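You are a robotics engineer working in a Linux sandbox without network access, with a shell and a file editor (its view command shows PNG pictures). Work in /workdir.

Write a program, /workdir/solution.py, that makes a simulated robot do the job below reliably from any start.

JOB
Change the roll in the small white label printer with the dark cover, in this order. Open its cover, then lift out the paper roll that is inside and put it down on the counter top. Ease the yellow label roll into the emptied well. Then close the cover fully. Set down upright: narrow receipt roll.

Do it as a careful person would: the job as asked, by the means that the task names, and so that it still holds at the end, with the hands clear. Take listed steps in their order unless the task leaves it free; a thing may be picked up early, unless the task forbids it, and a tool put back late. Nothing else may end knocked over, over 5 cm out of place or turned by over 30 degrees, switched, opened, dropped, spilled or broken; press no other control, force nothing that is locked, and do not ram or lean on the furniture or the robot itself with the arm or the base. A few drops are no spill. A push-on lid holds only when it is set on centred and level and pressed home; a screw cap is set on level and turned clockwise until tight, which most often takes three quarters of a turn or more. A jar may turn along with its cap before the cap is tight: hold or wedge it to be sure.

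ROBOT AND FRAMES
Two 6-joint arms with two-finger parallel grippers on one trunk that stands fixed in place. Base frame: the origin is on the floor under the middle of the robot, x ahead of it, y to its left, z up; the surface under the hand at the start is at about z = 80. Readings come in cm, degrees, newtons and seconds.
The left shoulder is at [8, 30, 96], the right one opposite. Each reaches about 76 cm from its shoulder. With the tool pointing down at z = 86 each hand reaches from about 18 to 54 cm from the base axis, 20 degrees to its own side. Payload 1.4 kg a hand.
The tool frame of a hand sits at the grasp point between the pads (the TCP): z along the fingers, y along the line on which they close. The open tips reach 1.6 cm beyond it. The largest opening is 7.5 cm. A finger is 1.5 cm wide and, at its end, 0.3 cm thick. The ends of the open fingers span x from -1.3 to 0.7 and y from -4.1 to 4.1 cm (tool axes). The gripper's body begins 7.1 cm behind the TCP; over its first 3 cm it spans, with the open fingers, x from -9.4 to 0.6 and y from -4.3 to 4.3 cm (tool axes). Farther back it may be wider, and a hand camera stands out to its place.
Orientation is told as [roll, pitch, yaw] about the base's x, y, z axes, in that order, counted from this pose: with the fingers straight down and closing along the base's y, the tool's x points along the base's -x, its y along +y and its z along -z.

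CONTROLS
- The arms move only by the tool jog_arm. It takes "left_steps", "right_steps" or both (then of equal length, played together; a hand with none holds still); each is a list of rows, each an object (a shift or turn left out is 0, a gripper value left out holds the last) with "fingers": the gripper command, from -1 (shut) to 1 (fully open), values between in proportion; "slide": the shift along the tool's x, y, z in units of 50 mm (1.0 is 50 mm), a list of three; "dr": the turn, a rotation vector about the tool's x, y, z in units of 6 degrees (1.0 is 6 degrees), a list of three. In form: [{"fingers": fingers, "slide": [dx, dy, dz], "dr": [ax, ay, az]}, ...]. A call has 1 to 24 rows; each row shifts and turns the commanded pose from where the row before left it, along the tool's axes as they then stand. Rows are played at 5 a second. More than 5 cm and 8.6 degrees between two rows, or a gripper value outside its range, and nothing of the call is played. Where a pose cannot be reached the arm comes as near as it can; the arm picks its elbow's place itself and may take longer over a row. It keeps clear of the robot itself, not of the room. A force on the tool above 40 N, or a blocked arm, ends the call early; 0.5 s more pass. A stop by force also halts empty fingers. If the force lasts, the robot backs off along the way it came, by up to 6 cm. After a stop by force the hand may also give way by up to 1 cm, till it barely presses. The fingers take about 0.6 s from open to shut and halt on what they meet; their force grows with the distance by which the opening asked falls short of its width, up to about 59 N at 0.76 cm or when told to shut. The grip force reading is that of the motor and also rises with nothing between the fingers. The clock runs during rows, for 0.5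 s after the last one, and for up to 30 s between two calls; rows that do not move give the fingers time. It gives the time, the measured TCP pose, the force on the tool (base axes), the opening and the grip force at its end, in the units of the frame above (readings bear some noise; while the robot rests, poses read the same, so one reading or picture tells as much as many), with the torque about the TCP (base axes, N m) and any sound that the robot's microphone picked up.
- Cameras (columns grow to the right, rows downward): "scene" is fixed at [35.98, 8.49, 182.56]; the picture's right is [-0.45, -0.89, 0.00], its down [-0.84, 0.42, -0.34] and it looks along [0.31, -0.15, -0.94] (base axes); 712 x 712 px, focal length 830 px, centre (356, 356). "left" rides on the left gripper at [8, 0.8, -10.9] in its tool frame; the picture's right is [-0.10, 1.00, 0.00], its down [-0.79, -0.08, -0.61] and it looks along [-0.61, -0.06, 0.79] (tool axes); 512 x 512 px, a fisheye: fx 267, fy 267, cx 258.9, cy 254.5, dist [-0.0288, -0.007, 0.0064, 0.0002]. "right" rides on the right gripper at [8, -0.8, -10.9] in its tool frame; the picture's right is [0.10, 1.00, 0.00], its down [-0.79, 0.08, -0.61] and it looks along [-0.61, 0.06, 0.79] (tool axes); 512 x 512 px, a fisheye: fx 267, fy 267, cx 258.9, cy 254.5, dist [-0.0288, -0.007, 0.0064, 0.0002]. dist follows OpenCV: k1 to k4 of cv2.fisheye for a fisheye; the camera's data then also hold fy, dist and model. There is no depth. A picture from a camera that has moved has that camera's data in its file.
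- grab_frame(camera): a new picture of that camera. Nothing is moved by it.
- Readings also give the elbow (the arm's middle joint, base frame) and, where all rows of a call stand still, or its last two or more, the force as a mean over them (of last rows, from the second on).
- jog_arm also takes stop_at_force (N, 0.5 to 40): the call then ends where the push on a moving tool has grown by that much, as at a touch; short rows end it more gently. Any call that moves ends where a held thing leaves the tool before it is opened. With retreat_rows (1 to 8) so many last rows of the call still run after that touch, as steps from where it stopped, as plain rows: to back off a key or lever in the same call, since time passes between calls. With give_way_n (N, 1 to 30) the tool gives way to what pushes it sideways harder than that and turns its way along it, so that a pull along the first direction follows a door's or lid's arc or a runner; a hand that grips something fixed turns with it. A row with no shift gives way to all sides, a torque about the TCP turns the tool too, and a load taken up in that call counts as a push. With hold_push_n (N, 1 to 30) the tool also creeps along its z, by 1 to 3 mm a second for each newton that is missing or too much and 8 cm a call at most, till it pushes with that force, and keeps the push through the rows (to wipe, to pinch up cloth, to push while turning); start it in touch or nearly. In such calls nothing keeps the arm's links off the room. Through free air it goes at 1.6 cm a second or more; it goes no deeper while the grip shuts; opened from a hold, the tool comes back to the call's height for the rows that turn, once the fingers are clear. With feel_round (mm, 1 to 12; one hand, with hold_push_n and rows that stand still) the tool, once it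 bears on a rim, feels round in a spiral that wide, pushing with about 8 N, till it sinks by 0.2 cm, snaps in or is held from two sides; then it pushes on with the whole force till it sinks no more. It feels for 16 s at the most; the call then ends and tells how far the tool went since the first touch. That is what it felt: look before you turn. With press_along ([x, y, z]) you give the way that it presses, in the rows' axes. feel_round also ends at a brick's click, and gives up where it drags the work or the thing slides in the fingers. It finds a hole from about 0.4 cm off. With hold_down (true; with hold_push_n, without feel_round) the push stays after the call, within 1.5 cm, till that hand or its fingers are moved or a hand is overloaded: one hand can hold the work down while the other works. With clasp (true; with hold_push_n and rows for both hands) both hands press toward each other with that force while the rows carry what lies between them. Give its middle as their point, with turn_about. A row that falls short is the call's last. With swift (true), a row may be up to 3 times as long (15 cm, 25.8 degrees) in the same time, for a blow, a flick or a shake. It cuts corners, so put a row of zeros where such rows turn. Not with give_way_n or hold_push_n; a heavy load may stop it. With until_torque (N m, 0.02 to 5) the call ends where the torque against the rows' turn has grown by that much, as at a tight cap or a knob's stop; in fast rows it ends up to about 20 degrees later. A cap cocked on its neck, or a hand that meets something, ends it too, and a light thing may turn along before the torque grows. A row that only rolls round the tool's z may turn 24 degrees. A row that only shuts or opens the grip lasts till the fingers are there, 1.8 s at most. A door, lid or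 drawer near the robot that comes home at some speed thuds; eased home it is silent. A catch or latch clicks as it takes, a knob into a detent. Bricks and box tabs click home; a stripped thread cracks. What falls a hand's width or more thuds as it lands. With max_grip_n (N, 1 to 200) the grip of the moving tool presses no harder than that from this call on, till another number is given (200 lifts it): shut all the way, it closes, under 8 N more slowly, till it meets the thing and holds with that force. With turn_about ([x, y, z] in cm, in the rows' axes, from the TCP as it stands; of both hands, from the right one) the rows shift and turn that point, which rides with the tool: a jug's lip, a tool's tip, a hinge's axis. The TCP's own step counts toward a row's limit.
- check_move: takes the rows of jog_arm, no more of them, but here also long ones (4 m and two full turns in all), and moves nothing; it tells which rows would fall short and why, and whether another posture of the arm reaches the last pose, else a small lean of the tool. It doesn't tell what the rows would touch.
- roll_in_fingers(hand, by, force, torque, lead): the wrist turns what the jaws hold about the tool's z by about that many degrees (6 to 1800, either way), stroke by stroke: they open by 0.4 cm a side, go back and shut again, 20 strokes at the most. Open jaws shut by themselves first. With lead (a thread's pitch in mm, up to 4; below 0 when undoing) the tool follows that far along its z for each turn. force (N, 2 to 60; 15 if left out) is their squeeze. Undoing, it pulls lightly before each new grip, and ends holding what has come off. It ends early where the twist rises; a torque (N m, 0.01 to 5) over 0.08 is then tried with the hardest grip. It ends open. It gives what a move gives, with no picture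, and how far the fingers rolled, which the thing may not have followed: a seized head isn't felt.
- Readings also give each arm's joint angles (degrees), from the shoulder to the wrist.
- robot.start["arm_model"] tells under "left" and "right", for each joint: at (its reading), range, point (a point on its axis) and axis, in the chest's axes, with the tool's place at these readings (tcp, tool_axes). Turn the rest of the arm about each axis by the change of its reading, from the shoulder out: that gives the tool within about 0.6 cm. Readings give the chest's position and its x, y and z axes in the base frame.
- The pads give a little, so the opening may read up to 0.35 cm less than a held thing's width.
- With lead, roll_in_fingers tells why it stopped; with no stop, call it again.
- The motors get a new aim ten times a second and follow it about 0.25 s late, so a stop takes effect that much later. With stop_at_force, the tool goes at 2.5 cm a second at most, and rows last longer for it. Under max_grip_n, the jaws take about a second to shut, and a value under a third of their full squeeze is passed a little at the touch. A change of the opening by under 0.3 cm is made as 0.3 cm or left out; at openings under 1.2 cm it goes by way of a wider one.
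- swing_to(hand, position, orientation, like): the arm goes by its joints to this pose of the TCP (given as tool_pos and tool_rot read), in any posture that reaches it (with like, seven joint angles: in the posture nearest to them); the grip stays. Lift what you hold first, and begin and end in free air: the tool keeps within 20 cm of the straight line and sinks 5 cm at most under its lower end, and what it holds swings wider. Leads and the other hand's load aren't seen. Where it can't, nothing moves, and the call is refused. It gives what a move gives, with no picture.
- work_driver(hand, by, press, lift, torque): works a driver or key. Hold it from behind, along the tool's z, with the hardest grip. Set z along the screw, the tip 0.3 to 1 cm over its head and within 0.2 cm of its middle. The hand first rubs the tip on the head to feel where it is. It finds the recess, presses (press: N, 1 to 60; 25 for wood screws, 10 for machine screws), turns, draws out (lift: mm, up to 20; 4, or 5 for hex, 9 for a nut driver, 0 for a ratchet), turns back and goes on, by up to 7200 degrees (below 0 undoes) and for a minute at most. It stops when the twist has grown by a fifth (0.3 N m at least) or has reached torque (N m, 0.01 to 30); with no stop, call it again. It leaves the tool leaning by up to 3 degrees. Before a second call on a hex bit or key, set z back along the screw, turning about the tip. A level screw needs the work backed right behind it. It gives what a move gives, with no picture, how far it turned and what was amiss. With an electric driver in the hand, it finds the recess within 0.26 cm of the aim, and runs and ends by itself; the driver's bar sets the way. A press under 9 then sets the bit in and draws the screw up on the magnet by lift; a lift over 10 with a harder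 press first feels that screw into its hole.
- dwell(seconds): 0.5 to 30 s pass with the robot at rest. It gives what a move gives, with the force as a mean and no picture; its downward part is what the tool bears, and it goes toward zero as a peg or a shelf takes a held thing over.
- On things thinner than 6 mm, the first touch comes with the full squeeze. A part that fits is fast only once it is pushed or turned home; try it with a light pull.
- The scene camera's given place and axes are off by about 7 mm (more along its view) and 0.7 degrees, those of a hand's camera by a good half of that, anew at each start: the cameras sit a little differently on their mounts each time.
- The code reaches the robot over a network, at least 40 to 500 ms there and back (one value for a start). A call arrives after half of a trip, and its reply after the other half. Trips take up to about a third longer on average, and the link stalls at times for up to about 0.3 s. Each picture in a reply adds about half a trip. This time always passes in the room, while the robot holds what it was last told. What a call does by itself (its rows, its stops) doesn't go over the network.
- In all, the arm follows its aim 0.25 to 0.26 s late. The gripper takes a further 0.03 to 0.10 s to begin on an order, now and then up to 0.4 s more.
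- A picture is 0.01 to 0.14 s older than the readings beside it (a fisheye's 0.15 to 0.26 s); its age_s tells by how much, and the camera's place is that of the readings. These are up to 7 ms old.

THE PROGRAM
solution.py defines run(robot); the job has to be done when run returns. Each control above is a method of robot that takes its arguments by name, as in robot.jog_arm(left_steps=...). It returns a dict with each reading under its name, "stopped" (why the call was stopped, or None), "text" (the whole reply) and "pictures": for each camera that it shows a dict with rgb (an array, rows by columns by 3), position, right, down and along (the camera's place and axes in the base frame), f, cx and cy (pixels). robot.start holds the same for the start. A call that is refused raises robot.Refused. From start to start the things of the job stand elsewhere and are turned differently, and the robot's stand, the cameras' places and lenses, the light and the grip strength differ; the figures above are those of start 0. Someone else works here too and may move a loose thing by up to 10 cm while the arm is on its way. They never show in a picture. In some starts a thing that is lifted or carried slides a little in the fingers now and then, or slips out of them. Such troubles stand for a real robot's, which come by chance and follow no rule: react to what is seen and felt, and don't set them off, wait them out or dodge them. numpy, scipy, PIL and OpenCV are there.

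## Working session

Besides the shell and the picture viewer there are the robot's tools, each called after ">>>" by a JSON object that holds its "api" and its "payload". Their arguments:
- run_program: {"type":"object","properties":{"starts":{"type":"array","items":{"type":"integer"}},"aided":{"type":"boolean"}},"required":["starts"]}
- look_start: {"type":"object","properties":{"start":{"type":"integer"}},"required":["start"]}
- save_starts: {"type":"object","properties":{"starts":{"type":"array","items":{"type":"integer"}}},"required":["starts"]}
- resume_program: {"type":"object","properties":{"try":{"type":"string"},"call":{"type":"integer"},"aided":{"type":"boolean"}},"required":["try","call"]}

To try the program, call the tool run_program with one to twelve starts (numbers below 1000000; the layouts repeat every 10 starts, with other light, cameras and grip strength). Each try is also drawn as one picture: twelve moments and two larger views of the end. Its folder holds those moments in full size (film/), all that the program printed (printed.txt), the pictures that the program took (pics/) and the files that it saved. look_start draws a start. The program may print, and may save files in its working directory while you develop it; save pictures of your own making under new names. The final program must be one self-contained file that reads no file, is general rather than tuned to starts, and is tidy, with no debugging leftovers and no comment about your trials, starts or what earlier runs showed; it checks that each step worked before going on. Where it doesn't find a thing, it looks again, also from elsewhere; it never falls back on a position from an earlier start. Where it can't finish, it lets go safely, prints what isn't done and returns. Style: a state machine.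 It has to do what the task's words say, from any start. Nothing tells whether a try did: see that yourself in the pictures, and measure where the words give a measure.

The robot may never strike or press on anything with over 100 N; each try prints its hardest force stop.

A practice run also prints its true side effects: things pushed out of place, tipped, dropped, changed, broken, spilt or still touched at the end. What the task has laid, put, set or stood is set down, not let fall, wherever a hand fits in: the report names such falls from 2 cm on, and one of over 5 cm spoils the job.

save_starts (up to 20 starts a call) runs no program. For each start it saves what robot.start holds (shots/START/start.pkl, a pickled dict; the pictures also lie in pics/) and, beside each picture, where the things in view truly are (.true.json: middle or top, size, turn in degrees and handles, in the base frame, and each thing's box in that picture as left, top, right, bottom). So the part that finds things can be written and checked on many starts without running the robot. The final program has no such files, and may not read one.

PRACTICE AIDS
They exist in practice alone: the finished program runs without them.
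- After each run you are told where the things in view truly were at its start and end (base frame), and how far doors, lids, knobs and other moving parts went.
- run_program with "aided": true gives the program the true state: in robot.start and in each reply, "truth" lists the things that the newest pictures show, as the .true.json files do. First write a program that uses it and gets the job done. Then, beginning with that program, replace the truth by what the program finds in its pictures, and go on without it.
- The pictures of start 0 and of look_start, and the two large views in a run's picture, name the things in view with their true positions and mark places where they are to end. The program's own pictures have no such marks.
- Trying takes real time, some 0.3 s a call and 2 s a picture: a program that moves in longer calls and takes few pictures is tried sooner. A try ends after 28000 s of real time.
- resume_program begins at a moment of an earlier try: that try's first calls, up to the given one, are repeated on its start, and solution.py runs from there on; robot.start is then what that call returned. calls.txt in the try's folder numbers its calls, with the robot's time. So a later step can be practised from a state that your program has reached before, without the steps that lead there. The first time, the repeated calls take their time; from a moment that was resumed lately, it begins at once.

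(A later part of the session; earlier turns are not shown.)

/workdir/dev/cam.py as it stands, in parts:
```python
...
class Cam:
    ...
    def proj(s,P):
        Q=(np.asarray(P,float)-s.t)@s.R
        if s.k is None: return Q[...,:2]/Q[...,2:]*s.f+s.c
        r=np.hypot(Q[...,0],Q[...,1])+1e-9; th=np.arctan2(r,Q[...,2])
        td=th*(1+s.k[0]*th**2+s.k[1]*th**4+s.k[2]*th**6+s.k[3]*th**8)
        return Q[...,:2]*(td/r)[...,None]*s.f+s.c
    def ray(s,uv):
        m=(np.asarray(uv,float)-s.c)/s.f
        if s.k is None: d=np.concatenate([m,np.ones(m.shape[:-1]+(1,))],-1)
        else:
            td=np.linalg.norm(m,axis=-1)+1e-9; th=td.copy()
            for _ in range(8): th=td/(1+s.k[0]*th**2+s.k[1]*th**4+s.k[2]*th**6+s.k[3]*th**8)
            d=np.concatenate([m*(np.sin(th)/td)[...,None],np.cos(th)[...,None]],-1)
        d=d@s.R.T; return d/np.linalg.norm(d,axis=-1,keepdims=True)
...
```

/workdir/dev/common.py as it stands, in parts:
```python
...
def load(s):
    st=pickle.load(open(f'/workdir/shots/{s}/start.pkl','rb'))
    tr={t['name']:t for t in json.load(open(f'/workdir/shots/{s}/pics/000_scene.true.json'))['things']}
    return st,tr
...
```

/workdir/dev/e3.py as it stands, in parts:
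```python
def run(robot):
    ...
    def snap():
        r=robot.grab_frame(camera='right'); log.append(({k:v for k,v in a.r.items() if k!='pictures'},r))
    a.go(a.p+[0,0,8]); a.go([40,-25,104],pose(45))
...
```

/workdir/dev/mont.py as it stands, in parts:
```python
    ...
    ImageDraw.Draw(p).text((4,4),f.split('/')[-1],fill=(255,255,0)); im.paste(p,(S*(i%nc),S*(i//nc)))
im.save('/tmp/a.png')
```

>>> {"api": "run_program", "payload": {"starts": [1,4,5], "aided": true}}

```text
start 1: the program ran to its end; ended at 37 s after 37 calls; force stops 0; side effects: none; picture: runs/005_start1/film.png
truly, at the start (base frame, cm): label printer lid middle [60.6, -20.6, 92.2], turned to -0.0 degrees (shut 0.0, open 79.0); narrow receipt roll middle [62.0, -20.6, 88.2], turned 90.0 degrees; sales counter top top [54.5, 20.0, 80.0], turned -90.0 degrees; yellow label roll middle [44.7, -31.5, 82.2], turned 144.0 degrees; label printer well top [62.0, -20.6, 86.0], turned -90.0 degrees; bundle of void invoices middle [33.5, 32.0, 80.3], turned -90.0 degrees; label printer print key middle [55.8, -31.4, 91.7], slid to -0.0 (shut 0.0, open 0.4); label printer middle [62.0, -25.0, 85.5], turned -90.0 degrees; banknote counter start key middle [59.3, 47.6, 95.7], slid to -0.0 (shut 0.0, open 0.4); label printer power switch middle [67.5, -32.9, 91.5], turned to -7.0 degrees (shut -7.0, open 7.0); wad of banknotes middle [32.5, 58.0, 80.5], turned -90.0 degrees; uv note checker middle [66.8, 30.0, 87.0], turned -90.0 degrees; uv note checker power switch middle [69.7, 23.0, 94.5], turned to -7.0 degrees (shut -7.0, open 7.0); receipt printer lid middle [66.1, 6.9, 90.2], turned to -0.0 degrees (shut 0.0, open 79.0); receipt printer print key middle [62.3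, -2.9, 89.7], slid to -0.0 (shut 0.0, open 0.4); fresh ribbon cassette middle [30.5, -64.0, 81.4], turned -90.0 degrees
truly, at the end (base frame, cm): label printer lid middle [60.6, -20.6, 92.2], turned to -0.0 degrees (shut 0.0, open 79.0); narrow receipt roll middle [62.0, -20.6, 88.2], turned 90.0 degrees; sales counter top top [54.5, 20.0, 80.0], turned -90.0 degrees; yellow label roll middle [44.7, -31.5, 82.2], turned 144.0 degrees; label printer well top [62.0, -20.6, 86.0], turned -90.0 degrees; bundle of void invoices middle [33.5, 32.0, 80.3], turned -90.0 degrees; label printer print key middle [55.8, -31.4, 91.7], slid to -0.0 (shut 0.0, open 0.4); label printer power switch middle [67.5, -32.9, 91.5], turned to -7.0 degrees (shut -7.0, open 7.0); label printer middle [62.0, -25.0, 85.5], turned -90.0 degrees; receipt printer print key middle [62.3, -2.9, 89.7], slid to -0.0 (shut 0.0, open 0.4); banknote counter start key middle [59.3, 47.6, 95.7], slid to -0.0 (shut 0.0, open 0.4); wad of banknotes middle [32.5, 58.0, 80.5], turned -90.0 degrees; receipt printer power switch middle [72.0, -4.4, 89.5], turned to -7.0 degrees (shut -7.0, open 7.0); uv note checker middle [66.8, 30.0, 87.0], turned -90.0 degrees; uv note checker power switch middle [69.7, 23.0, 94.5], turned to -7.0 degrees (shut -7.0, open 7.0); receipt printer lid middle [66.1, 6.9, 90.2], turned to -0.0 degrees (shut 0.0, open 79.0)
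truly, parts that move: label printer lid turns from 0 (shut) to 79 (open) degrees: -0 at the start, -0 to -0 on the way, -0 at the end; label printer print key slides from 0 (shut) to 4 (open) mm: -0 at the start, -0 to -0 on the way, -0 at the end; banknote counter start key slides from 0 (shut) to 4 (open) mm: -0 at the start, -0 to -0 on the way, -0 at the end; label printer power switch turns from -7 (shut) to 7 (open) degrees: -7 at the start, -7 to -7 on the way, -7 at the end; uv note checker power switch turns from -7 (shut) to 7 (open) degrees: -7 at the start, -7 to -7 on the way, -7 at the end; receipt printer lid turns from 0 (shut) to 79 (open) degrees: -0 at the start, -0 to -0 on the way, -0 at the end; receipt printer print key slides from 0 (shut) to 4 (open) mm: -0 at the start, -0 to -0 on the way, -0 at the end; banknote counter power switch turns from -7 (shut) to 7 (open) degrees: -7 at the start, -7 to -7 on the way, -7 at the end
25. 104.] d [-0.03  0.05 -0.13] drot [-0.15  0.7   0.36] F [2.7, -0.3, 2.9] w 7.49 0.0 stop None lid [-0.0] []
 t 6.8 cmd [ 40. -25. 104.] d [-0.03  0.02 -0.14] drot [-0.14  0.7   0.06] F [2.4, -0.7, 1.3] w 5.41 0.1 stop None lid [-0.0] []
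 t 7.7 cmd [ 40. -25. 104.] d [-0.03  0.02 -0.14] drot [-0.14  0.7   0.06] F [2.6, -1.0, 1.9] w 5.41 0.0 stop None lid [-0.0] []
 t 9.0 cmd [ 40. -25. 104.] d [-0.04  0.04 -0.14] drot [-0.14  0.7   0.16] F [1.6, -0.4, 2.4] w 2.99 0.2 stop None lid [-0.0] []
 t 9.8 cmd [ 40. -25. 104.] d [-0.04  0.04 -0.15] drot [-0.14  0.7   0.16] F [2.0, -0.8, 1.1] w 2.99 0.0 stop None lid [-0.0] []
 t 11.2 cmd [ 40. -25. 104.] d [-0.04  0.05 -0.15] drot [-0.14  0.7   0.16] F [2.2, 0.0, 0.9] w 0.0 41.1 stop None lid [-0.0] []
 t 12.0 cmd [ 40. -25. 104.] d [-0.04  0.05 -0.15] drot [-0.14  0.7   0.16] F [2.2, -0.5, 0.7] w 0.0 41.7 stop None lid [-0.0] []
 t 13.6 cmd [ 40. -25. 104.] d [-0.05  0.05 -0.16] drot [-0.14  0.7   0.16] F [2.0, 0.0, 2.0] w 7.49 0.1 stop None lid [-0.0] []
 t 14.4 cmd [ 40. -25. 104.] d [-0.05  0.04 -0.16] drot [-0.14  0.7   0.16] F [2.8, -0.3, 1.2] w 7.49 0.0 stop None lid [-0.0] []
 t 16.1 cmd [ 46.   -20.55 105.  ] d [-0.19 -0.1   0.08] drot [ 0.14 -0.3   0.14] F [-6.9, -3.7, -4.4] w 7.49 0.0 stop None lid [-0.0] []
 t 17.7 cmd [ 50.   -24.55 107.  ] d [0.04 0.03 0.11] drot [ 0.26 -0.58 -0.39] F [-5.8, -0.4, -3.3] w 7.49 0.1 stop None lid [-0.0] []
 t 19.5 cmd [ 48.   -30.55 103.  ] d [ 0.02  0.13 -0.28] drot [ 0.14  0.94 -0.39] F [0.9, 1.5, 0.0] w 7.49 0.1 stop None lid [-0.0] []
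 t 22.0 cmd [ 44.   -12.55 103.  ] d [-0.05 -0.07  0.14] drot [ 0.23 -0.37  0.48] F [-3.6, -3.8, -2.9] w 7.49 0.0 stop None lid [-0.0] []
 t 23.9 cmd [ 42.   -20.55  97.  ] d [0.29 0.11 0.11] drot [-0.17  0.5  -0.34] F [4.2, 2.5, 1.5] w 7.49 0.2 stop None lid [-0.0] []
 t 25.5 cmd [ 48.   -20.55  95.  ] d [-0.03  0.22  0.58] drot [ 0.29 -0.5   0.04] F [-0.9, 0.2, 3.3] w 7.49 0.0 stop None lid [-0.0] []
 t 29.6 cmd [ 46.   -20.55  94.  ] d [ 0.16 -0.03  0.31] drot [-0.1 -0.3  0.2] F [0.0, -0.6, 4.6] w 7.49 0.2 stop None lid [-0.0] []
 t 31.1 cmd [ 48.   -20.55 101.  ] d [-0.08 -0.04 -0.47] drot [-0.3  0.6  0.4] F [0.1, 1.3, -3.6] w 7.49 0.0 stop None lid [-0.0] []
 t 33.4 cmd [ 52.   -24.55 106.  ] d [-0.33  0.21  0.07] drot [ 0.04 -0.33 -0.21] F [-6.2, 1.2, -2.8] w 7.49 0.0 stop None lid [-0.0] []
 t 36.4 cmd [ 54.   -20.55 109.  ] d [-0.22 -0.02  0.19] drot [ 0.63 -0.31 -0.3 ] F [-6.6, -3.3, -4.9] w 7.49 0.1 stop None lid [-0.0] []

start 4: the program ran to its end; ended at 42 s after 37 calls; force stops 0; side effects: none; picture: runs/005_start4/film.png
truly, at the start (base frame, cm): label printer lid middle [60.6, -15.6, 92.2], turned to -0.0 degrees (shut 0.0, open 79.0); narrow receipt roll middle [62.0, -15.6, 88.2], turned 90.0 degrees; sales counter top top [54.5, 25.0, 80.0], turned -90.0 degrees; yellow label roll middle [43.0, -9.8, 82.2], turned -70.0 degrees; label printer well top [62.0, -15.6, 86.0], turned -90.0 degrees; bundle of void invoices middle [33.5, 37.0, 80.3], turned -90.0 degrees; label printer print key middle [55.8, -26.4, 91.7], slid to -0.0 (shut 0.0, open 0.4); label printer middle [62.0, -20.0, 85.5], turned -90.0 degrees; label printer power switch middle [67.5, -27.9, 91.5], turned to -7.0 degrees (shut -7.0, open 7.0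); uv note checker power switch middle [69.7, 28.0, 94.5], turned to -7.0 degrees (shut -7.0, open 7.0); uv note checker middle [66.8, 35.0, 87.0], turned -90.0 degrees; banknote counter start key middle [59.3, 52.6, 95.7], slid to -0.0 (shut 0.0, open 0.4); fresh ribbon cassette middle [30.5, -59.0, 81.4], turned -90.0 degrees; receipt printer lid middle [66.1, 11.9, 90.2], turned to -0.0 degrees (shut 0.0, open 79.0); wad of banknotes middle [32.5, 63.0, 80.5], turned -90.0 degrees; dot matrix invoice printer lid middle [65.8, -52.8, 95.0], turned to -0.0 degrees (shut 0.0, open 79.0)
truly, at the end (base frame, cm): label printer lid middle [60.6, -15.6, 92.2], turned to -0.0 degrees (shut 0.0, open 79.0); narrow receipt roll middle [62.0, -15.6, 88.2], turned 90.0 degrees; sales counter top top [54.5, 25.0, 80.0], turned -90.0 degrees; yellow label roll middle [43.0, -9.8, 82.2], turned -70.0 degrees; label printer well top [62.0, -15.6, 86.0], turned -90.0 degrees; bundle of void invoices middle [33.5, 37.0, 80.3], turned -90.0 degrees; label printer print key middle [55.8, -26.4, 91.7], slid to -0.0 (shut 0.0, open 0.4); label printer power switch middle [67.5, -27.9, 91.5], turned to -7.0 degrees (shut -7.0, open 7.0); label printer middle [62.0, -20.0, 85.5], turned -90.0 degrees; receipt printer print key middle [62.3, 2.1, 89.7], slid to -0.0 (shut 0.0, open 0.4); uv note checker power switch middle [69.7, 28.0, 94.5], turned to -7.0 degrees (shut -7.0, open 7.0); uv note checker middle [66.8, 35.0, 87.0], turned -90.0 degrees; banknote counter start key middle [59.3, 52.6, 95.7], slid to -0.0 (shut 0.0, open 0.4); receipt printer lid middle [66.1, 11.9, 90.2], turned to -0.0 degrees (shut 0.0, open 79.0); receipt printer power switch middle [72.0, 0.6, 89.5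], turned to -7.0 degrees (shut -7.0, open 7.0); wad of banknotes middle [32.5, 63.0, 80.5], turned -90.0 degrees
truly, parts that move: label printer lid turns from 0 (shut) to 79 (open) degrees: -0 at the start, -0 to -0 on the way, -0 at the end; label printer print key slides from 0 (shut) to 4 (open) mm: -0 at the start, -0 to -0 on the way, -0 at the end; label printer power switch turns from -7 (shut) to 7 (open) degrees: -7 at the start, -7 to -7 on the way, -7 at the end; uv note checker power switch turns from -7 (shut) to 7 (open) degrees: -7 at the start, -7 to -7 on the way, -7 at the end; banknote counter start key slides from 0 (shut) to 4 (open) mm: -0 at the start, -0 to -0 on the way, -0 at the end; receipt printer lid turns from 0 (shut) to 79 (open) degrees: -0 at the start, -0 to -0 on the way, -0 at the end; dot matrix invoice printer lid turns from 0 (shut) to 79 (open) degrees: -0 at the start, -0 to -0 on the way, -0 at the end; receipt printer print key slides from 0 (shut) to 4 (open) mm: -0 at the start, -0 to -0 on the way, -0 at the end
0] []
 t 5.8 cmd [ 40. -25. 104.] d [-0.02  0.04 -0.07] drot [0.21 0.2  0.11] F [3.3, 0.1, 1.4] w 7.49 0.1 stop None lid [-0.0] []
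 t 7.4 cmd [ 40. -25. 104.] d [-0.02  0.04 -0.07] drot [0.21 0.2  0.11] F [2.0, 0.0, 0.9] w 5.41 0.1 stop None lid [-0.0] []
 t 8.4 cmd [ 40. -25. 104.] d [-0.02  0.04 -0.07] drot [0.21 0.2  0.11] F [2.1, 0.8, 1.9] w 5.41 0.1 stop None lid [-0.0] []
 t 10.0 cmd [ 40. -25. 104.] d [-0.02  0.04 -0.08] drot [0.21 0.2  0.21] F [2.4, 0.5, 1.8] w 3.0 0.1 stop None lid [-0.0] []
 t 11.0 cmd [ 40. -25. 104.] d [-0.03  0.05 -0.08] drot [0.21 0.2  0.21] F [2.1, -0.1, 1.8] w 3.0 0.1 stop None lid [-0.0] []
 t 12.6 cmd [ 40. -25. 104.] d [-0.03  0.05 -0.09] drot [0.21 0.3  0.21] F [1.5, 0.6, 1.7] w 0.0 41.0 stop None lid [-0.0] []
 t 13.5 cmd [ 40. -25. 104.] d [-0.03  0.05 -0.09] drot [0.21 0.3  0.21] F [2.1, 0.2, 2.5] w 0.0 42.0 stop None lid [-0.0] []
 t 15.3 cmd [ 40. -25. 104.] d [-0.04  0.05 -0.1 ] drot [0.21 0.3  0.21] F [0.9, 0.2, 1.4] w 7.46 0.0 stop None lid [-0.0] []
 t 16.3 cmd [ 40. -25. 104.] d [-0.04  0.05 -0.1 ] drot [0.21 0.3  0.21] F [1.4, -0.3, 1.1] w 7.46 0.1 stop None lid [-0.0] []
 t 18.5 cmd [ 46.   -15.55 105.  ] d [-0.07 -0.04  0.  ] drot [ 0.21 -0.1   0.01] F [-5.4, -3.8, -4.5] w 7.46 0.1 stop None lid [-0.0] []
 t 20.3 cmd [ 50.   -19.55 107.  ] d [-0.12  0.06  0.13] drot [ 0.38 -0.27 -0.25] F [-8.0, -1.6, -5.5] w 7.46 0.1 stop None lid [-0.0] []
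 t 22.2 cmd [ 48.   -25.55 103.  ] d [ 0.14  0.03 -0.28] drot [-0.04  0.86 -0.42] F [4.9, 0.4, 2.0] w 7.46 0.0 stop None lid [-0.0] []
 t 25.0 cmd [ 44.    -7.55 103.  ] d [-0.08 -0.15  0.05] drot [ 0.31 -0.08  0.58] F [-3.8, -4.9, -2.9] w 7.46 0.1 stop None lid [-0.0] []
 t 27.3 cmd [ 42.   -15.55  97.  ] d [-0.04  0.17 -0.14] drot [-0.35  0.5  -0.09] F [2.1, 3.4, 1.9] w 7.46 0.0 stop None lid [-0.0] []
 t 29.1 cmd [ 48.   -15.55  95.  ] d [-0.06  0.14  0.44] drot [ 0.25 -0.2  -0.36] F [-2.4, 0.0, 1.8] w 7.46 0.1 stop None lid [-0.0] []
 t 33.4 cmd [ 46.   -15.55  94.  ] d [ 0.14 -0.01  0.16] drot [-0.3 -0.1  0. ] F [-0.4, -1.6, 2.4] w 7.46 0.1 stop None lid [-0.0] []
 t 35.5 cmd [ 48.   -15.55 101.  ] d [-0.19  0.07 -0.69] drot [-0.6  0.6  0.1] F [-1.0, 1.3, -3.4] w 7.46 0.0 stop None lid [-0.0] []
 t 38.0 cmd [ 52.   -19.55 106.  ] d [-0.18  0.15  0.12] drot [ 0.3  -0.41 -0.32] F [-4.4, 0.3, -2.7] w 7.46 0.1 stop None lid [-0.0] []
 t 41.2 cmd [ 54.   -15.55 109.  ] d [-0.09 -0.09  0.23] drot [ 0.56 -0.7   0.02] F [-5.1, -2.9, -3.5] w 7.46 0.0 stop None lid [-0.0] []

start 5: the program ran to its end; ended at 39 s after 37 calls; force stops 0; side effects: none; picture: runs/005_start5/film.png
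truly, at the start (base frame, cm): label printer lid middle [65.6, -15.6, 92.2], turned to -0.0 degrees (shut 0.0, open 79.0); narrow receipt roll middle [67.0, -15.6, 88.2], turned 90.0 degrees; sales counter top top [59.5, 25.0, 80.0], turned -90.0 degrees; yellow label roll middle [43.3, -28.2, 82.2], turned 20.0 degrees; label printer well top [67.0, -15.6, 86.0], turned -90.0 degrees; bundle of void invoices middle [38.5, 37.0, 80.3], turned -90.0 degrees; label printer print key middle [60.8, -26.4, 91.7], slid to -0.0 (shut 0.0, open 0.4); label printer middle [67.0, -20.0, 85.5], turned -90.0 degrees; fresh ribbon cassette middle [35.5, -59.0, 81.4], turned -90.0 degrees; label printer power switch middle [72.5, -27.9, 91.5], turned to -7.0 degrees (shut -7.0, open 7.0); wad of banknotes middle [37.5, 63.0, 80.5], turned -90.0 degrees; banknote counter start key middle [64.3, 52.6, 95.7], slid to -0.0 (shut 0.0, open 0.4); sales counter third upper drawer middle [42.9, -8.5, 61.9], slid to 0.0 (shut 0.0, open 28.5); uv note checker power switch middle [74.7, 28.0, 94.5], turned to -7.0 degrees (shut -7.0, open 7.0); uv note checker middle [71.8, 35.0, 87.0], turned -90.0 degrees; receipt printer lid middle [71.1, 11.9, 90.2], turned to -0.0 degrees (shut 0.0, open 79.0)
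truly, at the end (base frame, cm): label printer lid middle [65.6, -15.6, 92.2], turned to -0.0 degrees (shut 0.0, open 79.0); narrow receipt roll middle [67.0, -15.6, 88.2], turned 90.0 degrees; sales counter top top [59.5, 25.0, 80.0], turned -90.0 degrees; yellow label roll middle [43.3, -28.2, 82.2], turned 20.0 degrees; label printer well top [67.0, -15.6, 86.0], turned -90.0 degrees; bundle of void invoices middle [38.5, 37.0, 80.3], turned -90.0 degrees; label printer print key middle [60.8, -26.4, 91.7], slid to -0.0 (shut 0.0, open 0.4); label printer power switch middle [72.5, -27.9, 91.5], turned to -7.0 degrees (shut -7.0, open 7.0); label printer middle [67.0, -20.0, 85.5], turned -90.0 degrees; receipt printer print key middle [67.3, 2.1, 89.7], slid to -0.0 (shut 0.0, open 0.4); receipt printer power switch middle [77.0, 0.6, 89.5], turned to -7.0 degrees (shut -7.0, open 7.0); wad of banknotes middle [37.5, 63.0, 80.5], turned -90.0 degrees; banknote counter start key middle [64.3, 52.6, 95.7], slid to -0.0 (shut 0.0, open 0.4); receipt printer lid middle [71.1, 11.9, 90.2], turned to -0.0 degrees (shut 0.0, open 79.0); uv note checker power switch middle [74.7, 28.0, 94.5], turned to -7.0 degrees (shut -7.0, open 7.0); uv note checker middle [71.8, 35.0, 87.0], turned -90.0 degrees
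truly, parts that move: label printer lid turns from 0 (shut) to 79 (open) degrees: -0 at the start, -0 to -0 on the way, -0 at the end; label printer print key slides from 0 (shut) to 4 (open) mm: -0 at the start, -0 to -0 on the way, -0 at the end; label printer power switch turns from -7 (shut) to 7 (open) degrees: -7 at the start, -7 to -7 on the way, -7 at the end; banknote counter start key slides from 0 (shut) to 4 (open) mm: -0 at the start, -0 to -0 on the way, -0 at the end; sales counter third upper drawer slides from 0 (shut) to 285 (open) mm: 0 at the start, 0 to 0 on the way, 0 at the end; uv note checker power switch turns from -7 (shut) to 7 (open) degrees: -7 at the start, -7 to -7 on the way, -7 at the end; receipt printer lid turns from 0 (shut) to 79 (open) degrees: -0 at the start, -0 to -0 on the way, -0 at the end; dot matrix invoice printer lid turns from 0 (shut) to 79 (open) degrees: -0 at the start, -0 to -0 on the way, -0 at the end
0] []
 t 5.7 cmd [ 40. -25. 104.] d [ 0.01 -0.01 -0.04] drot [-0.   0.4  0.2] F [1.6, -1.4, 1.1] w 7.51 0.0 stop None lid [-0.0] []
 t 7.2 cmd [ 40. -25. 104.] d [ 0.03 -0.04 -0.03] drot [-0.   0.4  0.2] F [1.7, 0.7, 3.1] w 5.41 0.2 stop None lid [-0.0] []
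 t 8.1 cmd [ 40. -25. 104.] d [ 0.03 -0.04 -0.04] drot [-0.   0.4  0.2] F [2.0, 0.2, 2.4] w 5.41 0.0 stop None lid [-0.0] []
 t 9.5 cmd [ 40. -25. 104.] d [ 0.02 -0.01 -0.04] drot [-0.   0.4  0.2] F [2.1, 0.1, 1.6] w 2.99 0.0 stop None lid [-0.0] []
 t 10.4 cmd [ 40. -25. 104.] d [ 0.02  0.   -0.04] drot [-0.   0.4  0.2] F [2.8, -0.2, 1.3] w 2.99 0.0 stop None lid [-0.0] []
 t 11.9 cmd [ 40. -25. 104.] d [ 0.02 -0.02 -0.05] drot [-0.   0.4  0.2] F [2.7, -0.3, 2.6] w 0.0 40.6 stop None lid [-0.0] []
 t 12.8 cmd [ 40. -25. 104.] d [ 0.01 -0.02 -0.05] drot [-0.   0.4  0.2] F [1.7, 0.3, 1.3] w 0.0 41.2 stop None lid [-0.0] []
 t 14.4 cmd [ 40. -25. 104.] d [ 0.01 -0.04 -0.06] drot [-0.   0.4  0.2] F [2.1, -0.4, 2.0] w 7.51 0.0 stop None lid [-0.0] []
 t 15.3 cmd [ 40. -25. 104.] d [ 0.01 -0.04 -0.06] drot [-0.   0.4  0.2] F [2.6, 0.3, 2.4] w 7.51 0.0 stop None lid [-0.0] []
 t 17.6 cmd [ 51.   -15.55 105.  ] d [-0.08 -0.15  0.07] drot [ 0.28 -0.4   0.48] F [-6.2, -3.1, -3.9] w 7.51 0.0 stop None lid [-0.0] []
 t 19.2 cmd [ 55.   -19.55 107.  ] d [-0.12  0.25  0.11] drot [-0.02 -0.6  -0.07] F [-6.9, -1.1, -3.9] w 7.51 0.0 stop None lid [-0.0] []
 t 21.0 cmd [ 53.   -25.55 103.  ] d [ 0.12  0.24 -0.4 ] drot [ 0.04  0.68 -0.32] F [0.4, 2.3, 0.6] w 7.51 0.1 stop None lid [-0.0] []
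 t 23.8 cmd [ 49.    -7.55 103.  ] d [-0.05 -0.03  0.07] drot [ 0.07 -0.23  0.45] F [-6.1, -6.0, -3.7] w 7.51 0.1 stop None lid [-0.0] []
 t 25.8 cmd [ 47.   -15.55  97.  ] d [-0.03  0.33 -0.25] drot [ 0.06  0.4  -0.22] F [7.4, 3.7, 0.4] w 7.51 0.0 stop None lid [-0.0] []
 t 27.4 cmd [ 53.   -15.55  95.  ] d [-0.23  0.19  0.17] drot [ 0.17  0.2  -0.04] F [-4.3, -0.1, 1.5] w 7.51 0.1 stop None lid [-0.0] []
 t 31.7 cmd [ 51.   -15.55  94.  ] d [0.19 0.01 0.4 ] drot [-0.2 -0.2  0.3] F [0.5, -0.9, 2.8] w 7.51 0.1 stop None lid [-0.0] []
 t 33.4 cmd [ 53.   -15.55 101.  ] d [-0.2   0.28 -0.8 ] drot [-0.4  0.5  0.2] F [0.0, -0.5, -4.9] w 7.51 0.2 stop None lid [-0.0] []
 t 35.8 cmd [ 57.   -19.55 106.  ] d [-0.25  0.19  0.14] drot [ 0.17 -0.37  0.13] F [-6.2, 0.3, -2.7] w 7.51 0.0 stop None lid [-0.0] []
 t 38.9 cmd [ 59.   -15.55 109.  ] d [-0.17 -0.07  0.26] drot [ 0.85 -0.51 -0.17] F [-4.0, -2.0, -3.6] w 7.51 0.1 stop None lid [-0.0] []
```

>>> {"api": "save_starts", "payload": {"starts": [20,21,22,23,24,25,26,27,28,29,30,31,32,33,34,35,36,37,38,39]}}

```text
shots/20: start.pkl, pics/000_scene.true.json, pics/000_right.true.json, pics/000_left.true.json
shots/21: start.pkl, pics/000_scene.true.json, pics/000_right.true.json, pics/000_left.true.json
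shots/22: start.pkl, pics/000_scene.true.json, pics/000_right.true.json, pics/000_left.true.json
shots/23: start.pkl, pics/000_scene.true.json, pics/000_right.true.json, pics/000_left.true.json
shots/24: start.pkl, pics/000_scene.true.json, pics/000_right.true.json, pics/000_left.true.json
shots/25: start.pkl, pics/000_scene.true.json, pics/000_right.true.json, pics/000_left.true.json
shots/26: start.pkl, pics/000_scene.true.json, pics/000_right.true.json, pics/000_left.true.json
shots/27: start.pkl, pics/000_scene.true.json, pics/000_right.true.json, pics/000_left.true.json
shots/28: start.pkl, pics/000_scene.true.json, pics/000_right.true.json, pics/000_left.true.json
shots/29: start.pkl, pics/000_scene.true.json, pics/000_right.true.json, pics/000_left.true.json
shots/30: start.pkl, pics/000_scene.true.json, pics/000_right.true.json, pics/000_left.true.json
shots/31: start.pkl, pics/000_scene.true.json, pics/000_right.true.json, pics/000_left.true.json
shots/32: start.pkl, pics/000_scene.true.json, pics/000_right.true.json, pics/000_left.true.json
shots/33: start.pkl, pics/000_scene.true.json, pics/000_right.true.json, pics/000_left.true.json
shots/34: start.pkl, pics/000_scene.true.json, pics/000_right.true.json, pics/000_left.true.json
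shots/35: start.pkl, pics/000_scene.true.json, pics/000_right.true.json, pics/000_left.true.json
shots/36: start.pkl, pics/000_scene.true.json, pics/000_right.true.json, pics/000_left.true.json
shots/37: start.pkl, pics/000_scene.true.json, pics/000_right.true.json, pics/000_left.true.json
shots/38: start.pkl, pics/000_scene.true.json, pics/000_right.true.json, pics/000_left.true.json
shots/39: start.pkl, pics/000_scene.true.json, pics/000_right.true.json, pics/000_left.true.json
```

```bash
cd /workdir/dev; python3 - <<'E'
from cam import *
L=pickle.load(open('../runs/005_start5/log.pkl','rb'))
ims=[]
for k in (0,2):
    c=Cam(L[k][1]['pictures']['right'])
    im=(255*(c.rgb/255.)**.55).astype('u1')[190:400,60:450]
    im=cv2.resize(im,None,fx=4,fy=4,interpolation=cv2.INTER_CUBIC)
    for u in range(60,450,20):
        x=int((u-60+.5)*4); im[::6,x]=(255,0,0); cv2.putText(im,str(u),(x+2,12),0,.4,(255,0,0))
    for v in range(200,400,20):
        y=int((v-190+.5)*4); im[y,::6]=(255,0,0); cv2.putText(im,str(v),(2,y-2),0,.4,(255,0,0))
    ims.append(im)
Image.fromarray(np.vstack(ims)).save('/tmp/a.png')
E
```

```text
(no output)
```

View /tmp/a.png

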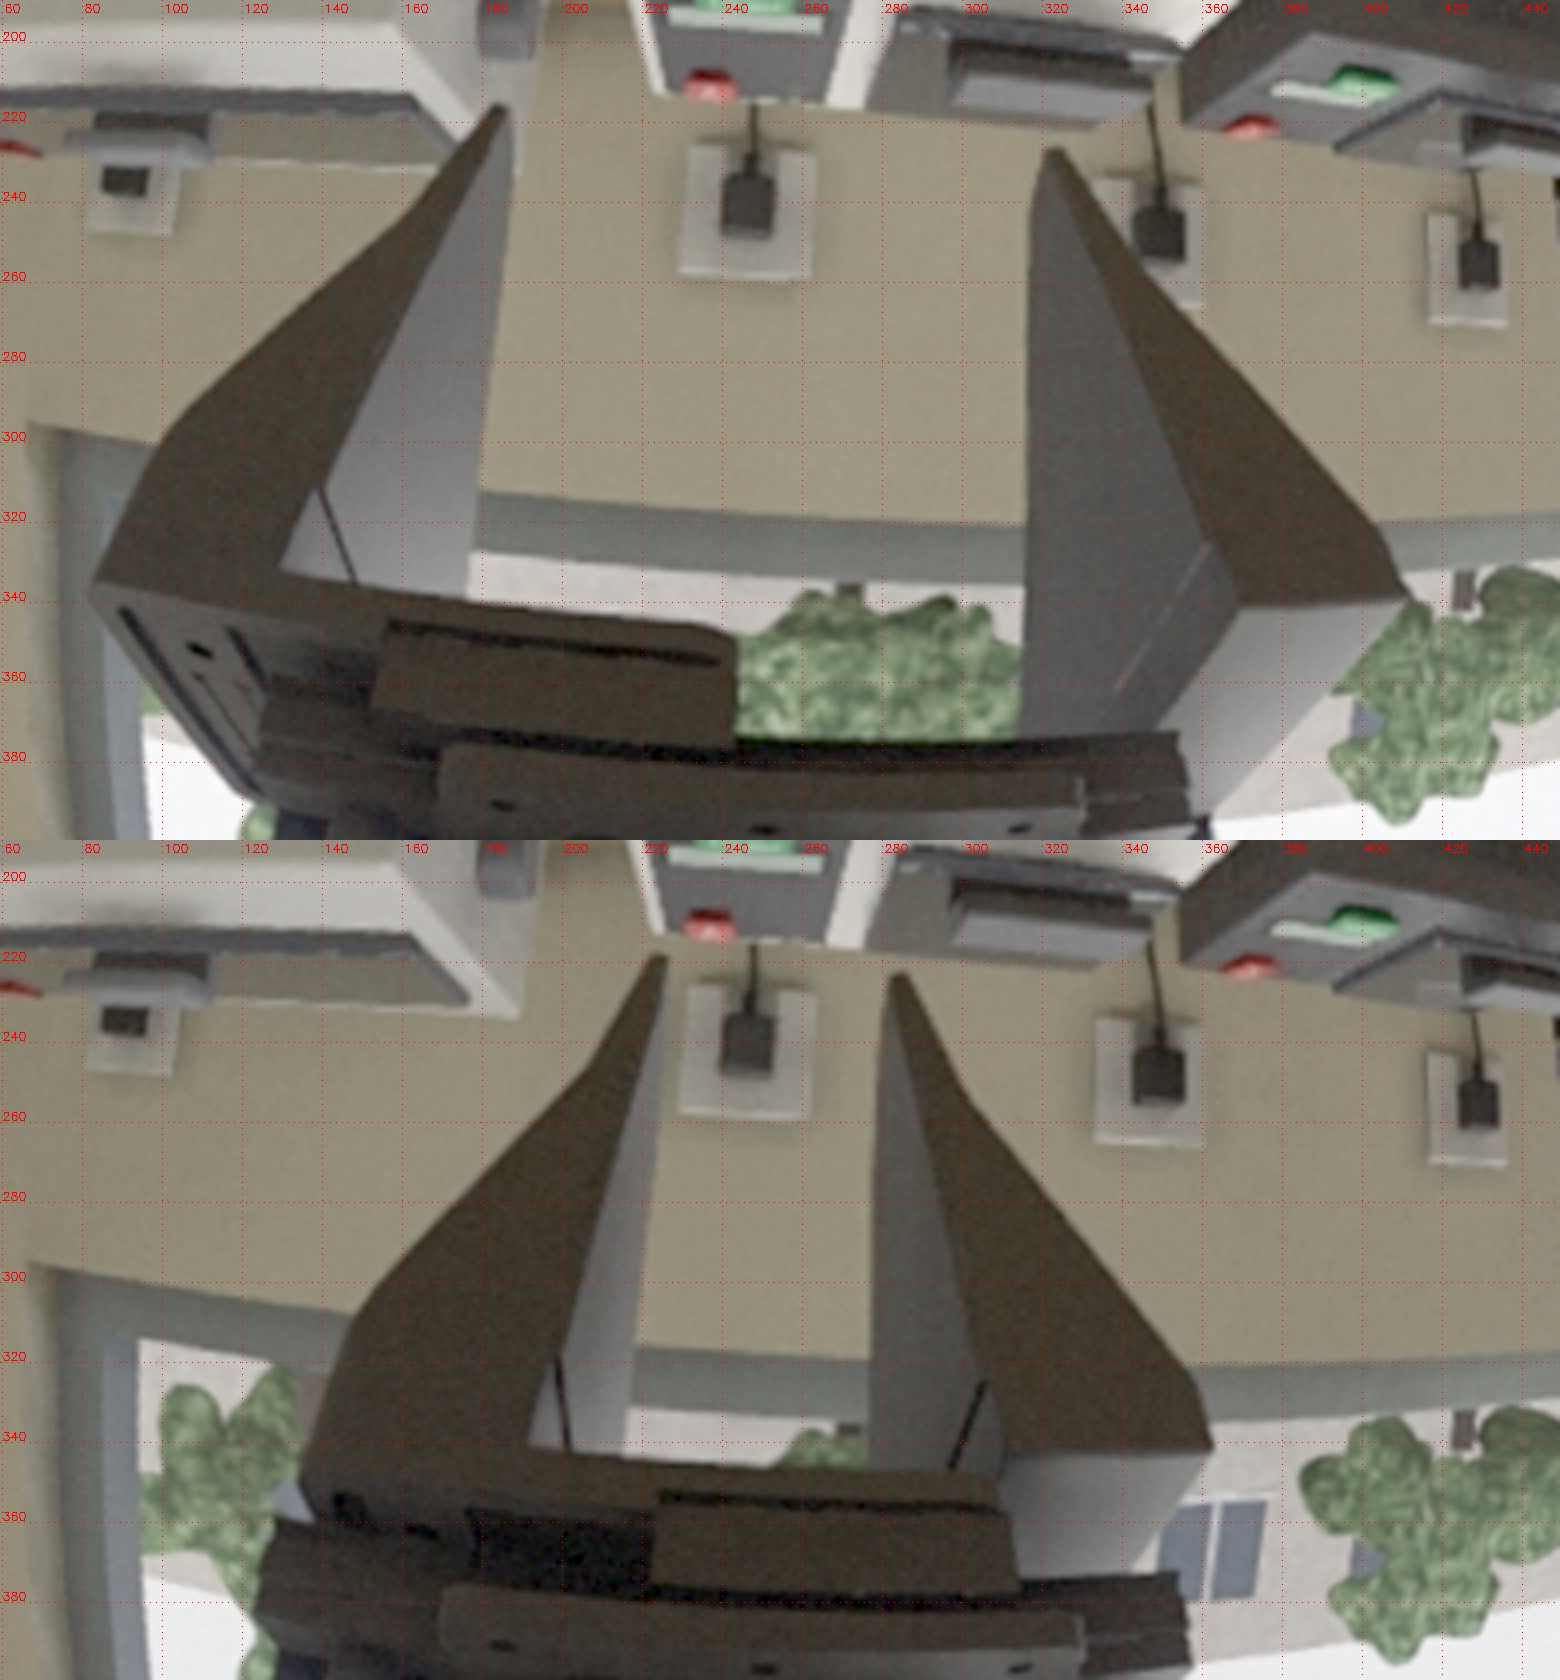

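```bash
cd /workdir/dev; python3 - <<'E'
from cam import *
L=pickle.load(open('../runs/005_start5/log.pkl','rb'))
R0=np.diag([-1.,1,-1])
for k in (0,2,5,9,11):
    r=L[k][0];c=Cam(L[k][1]['pictures']['right'])
    R=Rot.from_euler('xyz',r['right_tool_rot'],degrees=True).as_matrix()@R0
    print(R.T@(c.t-r['right_tool_pos']),(R.T@c.R).round(3).T.tolist())
c.t=np.array([8,-.8,-10.9]); c.R=R.T@c.R
for sg,pts in [(-1,[((184,215.5),(224.3,218.3)),((161,243),(206,247)),((102,297),(151,304)),((82.5,337),(134.5,349)),((129.5,332),(191.5,341))]),(1,[((323.5,226.5),(284.7,222.8)),((345,258),(301,255)),((404,321),(358,323)),((411,339),(362.5,341.5)),((369,341),(309.5,344))])]:
    for a,b in pts:
        A=np.zeros((3,3));B=np.zeros(3)
        for uv,w in((a,7.51),(b,2.99)):
            d=c.ray(uv);P=np.eye(3)-np.outer(d,d);A+=P;B+=P@(c.t-[0,sg*w/2,0])
        print(sg,np.linalg.solve(A,B))
for sg,pts in [(-1,[(186.5,218),(187.5,230),(180,300),(176.5,338)]),(1,[(321,228),(317.5,242),(316,300),(315,372)])]:
    for uv in pts:
        d=c.ray(uv); print(sg,c.t+d*(sg*3.755-c.t[1])/d[1])
E
```

```text
[  7.98  -0.82 -10.86] [[0.098, 0.995, -0.001], [-0.787, 0.077, -0.612], [-0.609, 0.061, 0.791]]
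[  7.99  -0.83 -10.86] [[0.098, 0.995, -0.001], [-0.787, 0.077, -0.613], [-0.61, 0.061, 0.79]]
[  7.96  -0.81 -10.84] [[0.097, 0.995, -0.001], [-0.787, 0.076, -0.613], [-0.61, 0.06, 0.79]]
[  8.06  -0.91 -10.81] [[0.096, 0.995, 0.001], [-0.786, 0.076, -0.614], [-0.611, 0.058, 0.79]]
[  7.95  -0.79 -10.86] [[0.097, 0.995, -0.0], [-0.787, 0.077, -0.612], [-0.609, 0.06, 0.791]]
-1 [ 0.66 -0.47  1.62]
-1 [ 0.48 -1.08 -0.84]
-1 [ 0.33 -2.71 -4.56]
-1 [ 0.19 -2.82 -6.57]
-1 [ 0.51 -0.8  -6.11]
1 [ 0.58 -0.13  1.81]
1 [ 0.56  0.44 -1.  ]
1 [ 0.49  2.29 -4.96]
1 [ 0.64  2.15 -5.98]
1 [ 0.71  0.11 -6.05]
-1 [ 1.27 -3.75  0.36]
-1 [ 0.51 -3.75  0.42]
-1 [-1.85 -3.75 -2.28]
-1 [-2.93 -3.76 -3.85]
1 [0.03 3.75 2.55]
1 [-0.99  3.75  2.51]
1 [-3.31  3.75 -0.24]
1 [-5.49  3.75 -3.98]
```

```bash
cd /workdir/dev; cat > fit.py <<'E'
from cam import *
import copy
R0=np.diag([-1.,1,-1])
def rv(v): return Rot.from_rotvec(v).as_matrix()
def unit(v): return v/(np.linalg.norm(v,axis=-1,keepdims=True)+1e-12)
def grads(rgb,w=(.2,.3,.5),s=1.0):
    g=cv2.GaussianBlur(rgb.astype('f4')@np.array(w,'f4'),(0,0),s)
    return np.dstack([cv2.Sobel(g,cv2.CV_32F,1,0)/8,cv2.Sobel(g,cv2.CV_32F,0,1)/8,g])
def normals(cam,P,T,O):
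    uv=cam.proj(P); t=unit(cam.proj(P+.01*T)-uv); n=np.stack([-t[:,1],t[:,0]],1)
    return uv,n*np.sign(((cam.proj(P+.01*O)-uv)*n).sum(1))[:,None]
def measure(G,uv,n,S,thr=2.0):
    s=np.arange(-S-.5,S+.51,.5); Q=(uv[:,None]+s[None,:,None]*n[:,None]).astype('f4')
    t=np.stack([-n[:,1],n[:,0]],1)[:,None].astype('f4')
    V=sum(cv2.remap(G,Q+k*t,None,cv2.INTER_CUBIC) for k in(-1,0,1))/3
    g=(V[...,:2]*n[:,None]).sum(-1); a=np.abs((V[...,:2]*t).sum(-1))
    c=g[:,1:-1]; pk=(c>=g[:,:-2])&(c>g[:,2:])&(c>thr)&(c>1.5*a[:,1:-1])
    sc=np.where(pk,np.sqrt(np.abs(c))*np.exp(-.5*(s[1:-1]/S)**2),0); k=sc.argmax(1); i=np.arange(len(k))
    l,m,r=g[i,k],g[i,k+1],g[i,k+2]
    off=s[k+1]+.25*(l-r)/np.minimum(l-2*m+r,-1e-6)
    return np.where(sc[i,k]>0,off,0),sc[i,k]>0
def seg(a,b,o,n):
    a,b=np.array(a,float),np.array(b,float); u=((np.arange(n)+.5)/n)[:,None]
    return np.stack([a+u*(b-a),np.tile(unit(b-a),(n,1)),np.tile(np.array(o,float),(n,1))],1)
def moved(cam,x,about):
    c=copy.copy(cam); R=rv(x[3:6]); c.R=R@cam.R; c.t=about+R@(cam.t-about)+x[:3]; return c
E
cat > fing.py <<'E'
from fit import *
from scipy.optimize import least_squares
from scipy.sparse import lil_matrix
RC=np.array([[0.097,0.995,0],[-0.787,0.077,-0.612],[-0.609,0.06,0.79]]).T
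U,_,V=np.linalg.svd(RC);RC=U@V
names=dict(xn=.55,zt=1.65,y0=.3,zk=-.9,yk=.76,zs=-4.8,ys=2.5,xa=-.3,za=1.4,xb=-4.3,yi=0.,xs=.55)
def model(v,w):
    p=dict(zip(names,v)); E=[]
    for s in(-1,1):
        Y=lambda y:s*(w/2+y)
        a=np.array([p['xn'],Y(p['y0']),p['zt']]);k=np.array([p['xn'],Y(p['yk']),p['zk']]);sh=np.array([p['xs'],Y(p['ys']),p['zs']])
        f=np.array([p['xa'],Y(p['yi']),p['za']]);b=np.array([p['xb'],Y(p['yi']),-4.])
        E+=[seg(a+.12*(k-a),a+.9*(k-a),(0,s,0),10),seg(k+.08*(sh-k),k+.9*(sh-k),(0,s,0),14),seg(f+.08*(b-f),f+.75*(b-f),(0,-s,0),16),
            seg((p['xn'],Y(.13),p['zt']),(p['xn'],Y(.17),p['zt']),(.6,0,.8),3)]
    return np.concatenate(E)
pics=[]
for s in range(40):
    st=pickle.load(open(f'../shots/{s}/start.pkl','rb')); pics.append((s,Cam(st['pictures']['right']),st['right_gripper_width']))
for s in(1,4,5):
    L=pickle.load(open(f'../runs/005_start{s}/log.pkl','rb'))
    for k in(0,1,2,4,5,6): pics.append((s,Cam(L[k][1]['pictures']['right']),L[k][0]['right_gripper_width']))
for _,c,_ in pics: c.t=np.array([8,-.8,-10.9]);c.R=RC; c.G=grads(c.rgb,(.4,.4,.2))
v=np.array(list(names.values()));X=np.zeros((40,6));sig=np.array([.23]*3+[np.radians(.25)]*3)
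for it,S in enumerate((14,10,6,4,2.5,2,2)):
    obs=[]
    for s,c,w in pics:
        E=model(v,w);uv,n=normals(moved(c,X[s],c.t),E[:,0],E[:,1],E[:,2]);o,ok=measure(c.G,uv,n,S);obs.append((uv+o[:,None]*n,n,ok))
    def res(z):
        vv=z[:len(v)];XX=z[len(v):].reshape(40,6);out=[]
        for (s,c,w),(q,n,ok) in zip(pics,obs): out.append(((moved(c,XX[s],c.t).proj(model(vv,w)[:,0])-q)*n).sum(1)*ok)
        return np.concatenate(out+[(XX/sig).ravel()*.5,(vv-list(names.values()))/.5])
    m=len(obs[0][2]);sp=lil_matrix((m*len(pics)+240+len(v),len(v)+240));sp[:,:len(v)]=1
    for i,(s,_,_) in enumerate(pics): sp[i*m:(i+1)*m,len(v)+6*s:len(v)+6*s+6]=1
    for j in range(240): sp[m*len(pics)+j,len(v)+j]=1
    r=least_squares(res,np.r_[v,X.ravel()],jac_sparsity=sp,loss='soft_l1',f_scale=max(.4,S/5),x_scale=np.r_[np.full(len(v),.2),np.tile(sig,40)],max_nfev=15)
    v=r.x[:len(v)];X=r.x[len(v):].reshape(40,6)
    print(S,np.median(np.abs(r.fun[r.fun!=0])),dict(zip(names,v.round(2).tolist())))
print(X[:,:3].mean(0),X[:,:3].std(0),np.degrees(X[:,3:].mean(0)),np.degrees(X[:,3:].std(0)))
print(np.c_[X[:,:3],np.degrees(X[:,3:])][:8])
print(np.mean(r.fun[:m*len(pics)].reshape(-1,m),0).round(1))
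pickle.dump(X,open('mounts.pkl','wb'))
E
time python3 fing.py
```

```text
14 0.18725840837552454 {'xn': 0.73, 'zt': 1.4, 'y0': 0.24, 'zk': -1.44, 'yk': 0.76, 'zs': -7.29, 'ys': 3.21, 'xa': -1.12, 'za': 1.2, 'xb': -4.73, 'yi': 0.09, 'xs': 0.84}
10 0.15798573370513203 {'xn': 0.66, 'zt': 1.5, 'y0': 0.3, 'zk': -1.32, 'yk': 0.79, 'zs': -1.55, 'ys': 0.12, 'xa': -0.83, 'za': 1.88, 'xb': -4.73, 'yi': 0.1, 'xs': 1.41}
6 0.11966316360590518 {'xn': 0.7, 'zt': 1.47, 'y0': 0.28, 'zk': -1.33, 'yk': 0.79, 'zs': -0.32, 'ys': 0.52, 'xa': -0.93, 'za': 1.58, 'xb': -4.75, 'yi': 0.09, 'xs': 0.78}
4 0.09170019877918545 {'xn': 0.71, 'zt': 1.46, 'y0': 0.27, 'zk': -1.53, 'yk': 0.8, 'zs': -2.54, 'ys': 1.16, 'xa': -0.81, 'za': 1.75, 'xb': -4.66, 'yi': 0.08, 'xs': 0.59}
2.5 0.10974404910526747 {'xn': 0.74, 'zt': 1.43, 'y0': 0.26, 'zk': -0.79, 'yk': 0.66, 'zs': -5.72, 'ys': 2.21, 'xa': -0.96, 'za': 1.47, 'xb': -4.67, 'yi': 0.08, 'xs': 0.56}
2 0.09448563391474973 {'xn': 0.69, 'zt': 1.46, 'y0': 0.27, 'zk': -1.69, 'yk': 0.84, 'zs': -4.88, 'ys': 2.1, 'xa': -0.3, 'za': 2.52, 'xb': -4.68, 'yi': 0.08, 'xs': 0.93}
2 0.0934816141773667 {'xn': 0.71, 'zt': 1.49, 'y0': 0.27, 'zk': -1.3, 'yk': 0.78, 'zs': -5.47, 'ys': 2.48, 'xa': -0.82, 'za': 1.4, 'xb': -4.81, 'yi': 0.07, 'xs': 0.81}
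[ 0.02  0.01 -0.  ] [0.42 0.22 0.43] [-0.08  0.02 -0.06] [0.17 0.19 0.18]
[[-0.5   0.1   0.63 -0.05  0.27  0.13]
 [ 0.51 -0.01 -0.01 -0.25 -0.07  0.07]
 [ 0.13 -0.23  0.28  0.08  0.24 -0.29]
 [-0.14  0.15  0.28 -0.16  0.32 -0.15]
 [ 0.27  0.21 -0.45 -0.21  0.38 -0.54]
 [ 0.17  0.31 -0.23 -0.13 -0.24  0.24]
 [ 0.27  0.02 -0.1  -0.01 -0.36 -0.16]
 [-0.13  0.31  0.54  0.26  0.01 -0.08]]
[-0.1 -0.1 -0.  -0.   0.   0.   0.1  0.1  0.1 -0.1  0.   0.   0.   0.   0.   0.   0.   0.   0.   0.   0.   0.  -0.   0.   0.4  0.2 -0.  -0.1 -0.2 -0.3 -0.4 -0.3 -0.2 -0.1  0.   0.1  0.2  0.3  0.5
  0.6  0.  -0.  -0.  -0.   0.   0.   0.   0.   0.   0.   0.1  0.  -0.2 -0.1 -0.  -0.  -0.  -0.  -0.  -0.  -0.  -0.   0.   0.  -0.  -0.  -0.   0.6  0.4  0.2  0.1 -0.  -0.2 -0.3 -0.3 -0.3 -0.2 -0.2
 -0.1  0.   0.   0.1  0.1  0.   0.   0. ]
real	0m27.618s
user	0m26.632s
sys	0m0.523s
```

```bash
cd /workdir/dev; python3 - <<'E'
s=open('fing.py').read()
a=s.index('names=');b=s.index('pics=[]')
s=s[:a]+'''names=dict(y0=.27,y1=.72,y2=1.0,y3=2.2,xs=.7,xa=-.9,xm=-2.5,xb=-4.8,yi=0.07)
def model(v,w):
    p=dict(zip(names,v)); E=[]
    for s in(-1,1):
        Y=lambda y:s*(w/2+y)
        a=np.array([.7,Y(p['y0']),1.55]);k=np.array([.7,Y(p['y1']),-1.]);k2=np.array([.7,Y(p['y2']),-1.8]);sh=np.array([p['xs'],Y(p['y3']),-4.8])
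        f=np.array([p['xa'],Y(p['yi']),1.2]);m=np.array([p['xm'],Y(p['yi']),-1.]);b=np.array([p['xb'],Y(p['yi']),-4.])
        E+=[seg(a+.1*(k-a),k,(0,s,0),10),seg(k2,sh,(0,s,0),14),seg(f,m,(0,-s,0),8),seg(m,m+.6*(b-m),(0,-s,0),8),
            seg((.7,Y(.13),1.55),(.7,Y(.17),1.55),(.6,0,.8),3)]
    return np.concatenate(E)
'''+s[b:]
s=s.replace("sig=np.array([.23]*3","sig=np.array([.4,.23,.4]").replace("X=np.zeros((40,6))","X=pickle.load(open('mounts.pkl','rb'))").replace("(14,10,6,4,2.5,2,2)","(4,2.5,2,2)")
open('fing.py','w').write(s)
E
python3 fing.py
```

```text
4 0.08955269145466227 {'y0': 0.28, 'y1': 0.73, 'y2': 1.03, 'y3': 2.18, 'xs': 0.79, 'xa': -1.2, 'xm': -2.82, 'xb': -4.63, 'yi': 0.09}
2.5 0.08492779943077294 {'y0': 0.28, 'y1': 0.73, 'y2': 1.03, 'y3': 2.18, 'xs': 0.79, 'xa': -1.25, 'xm': -2.8, 'xb': -4.65, 'yi': 0.09}
2 0.08324400015679266 {'y0': 0.28, 'y1': 0.73, 'y2': 1.03, 'y3': 2.18, 'xs': 0.79, 'xa': -1.26, 'xm': -2.8, 'xb': -4.65, 'yi': 0.09}
2 0.08291707657426153 {'y0': 0.28, 'y1': 0.73, 'y2': 1.03, 'y3': 2.18, 'xs': 0.79, 'xa': -1.26, 'xm': -2.8, 'xb': -4.65, 'yi': 0.09}
[0.01 0.01 0.04] [0.42 0.22 0.43] [-0.06  0.04 -0.08] [0.17 0.2  0.18]
[[-0.5   0.1   0.67 -0.02  0.3   0.14]
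 [ 0.5  -0.01  0.03 -0.24 -0.02  0.05]
 [ 0.13 -0.24  0.32  0.07  0.26 -0.34]
 [-0.15  0.14  0.32 -0.17  0.34 -0.18]
 [ 0.27  0.21 -0.4  -0.2   0.4  -0.54]
 [ 0.17  0.31 -0.19 -0.11 -0.23  0.24]
 [ 0.26  0.01 -0.06 -0.01 -0.34 -0.2 ]
 [-0.14  0.31  0.59  0.29  0.03 -0.06]]
[-0.  -0.  -0.  -0.  -0.  -0.  -0.  -0.   0.   0.   0.1  0.1  0.1  0.   0.   0.   0.   0.   0.   0.  -0.   0.   0.   0.1 -0.1 -0.2 -0.4 -0.4 -0.3 -0.2 -0.1  0.   0.1  0.1  0.2  0.2  0.2  0.2  0.3
  0.2  0.   0.   0.   0.1  0.   0.   0.   0.  -0.   0.  -0.   0.   0.  -0.1 -0.1 -0.  -0.  -0.1 -0.1 -0.  -0.  -0.  -0.  -0.  -0.  -0.  -0.   0.4  0.2  0.  -0.1 -0.  -0.  -0.  -0.   0.   0.  -0.
 -0.1 -0.1 -0.1 -0.2 -0.3  0.  -0.  -0. ]
```

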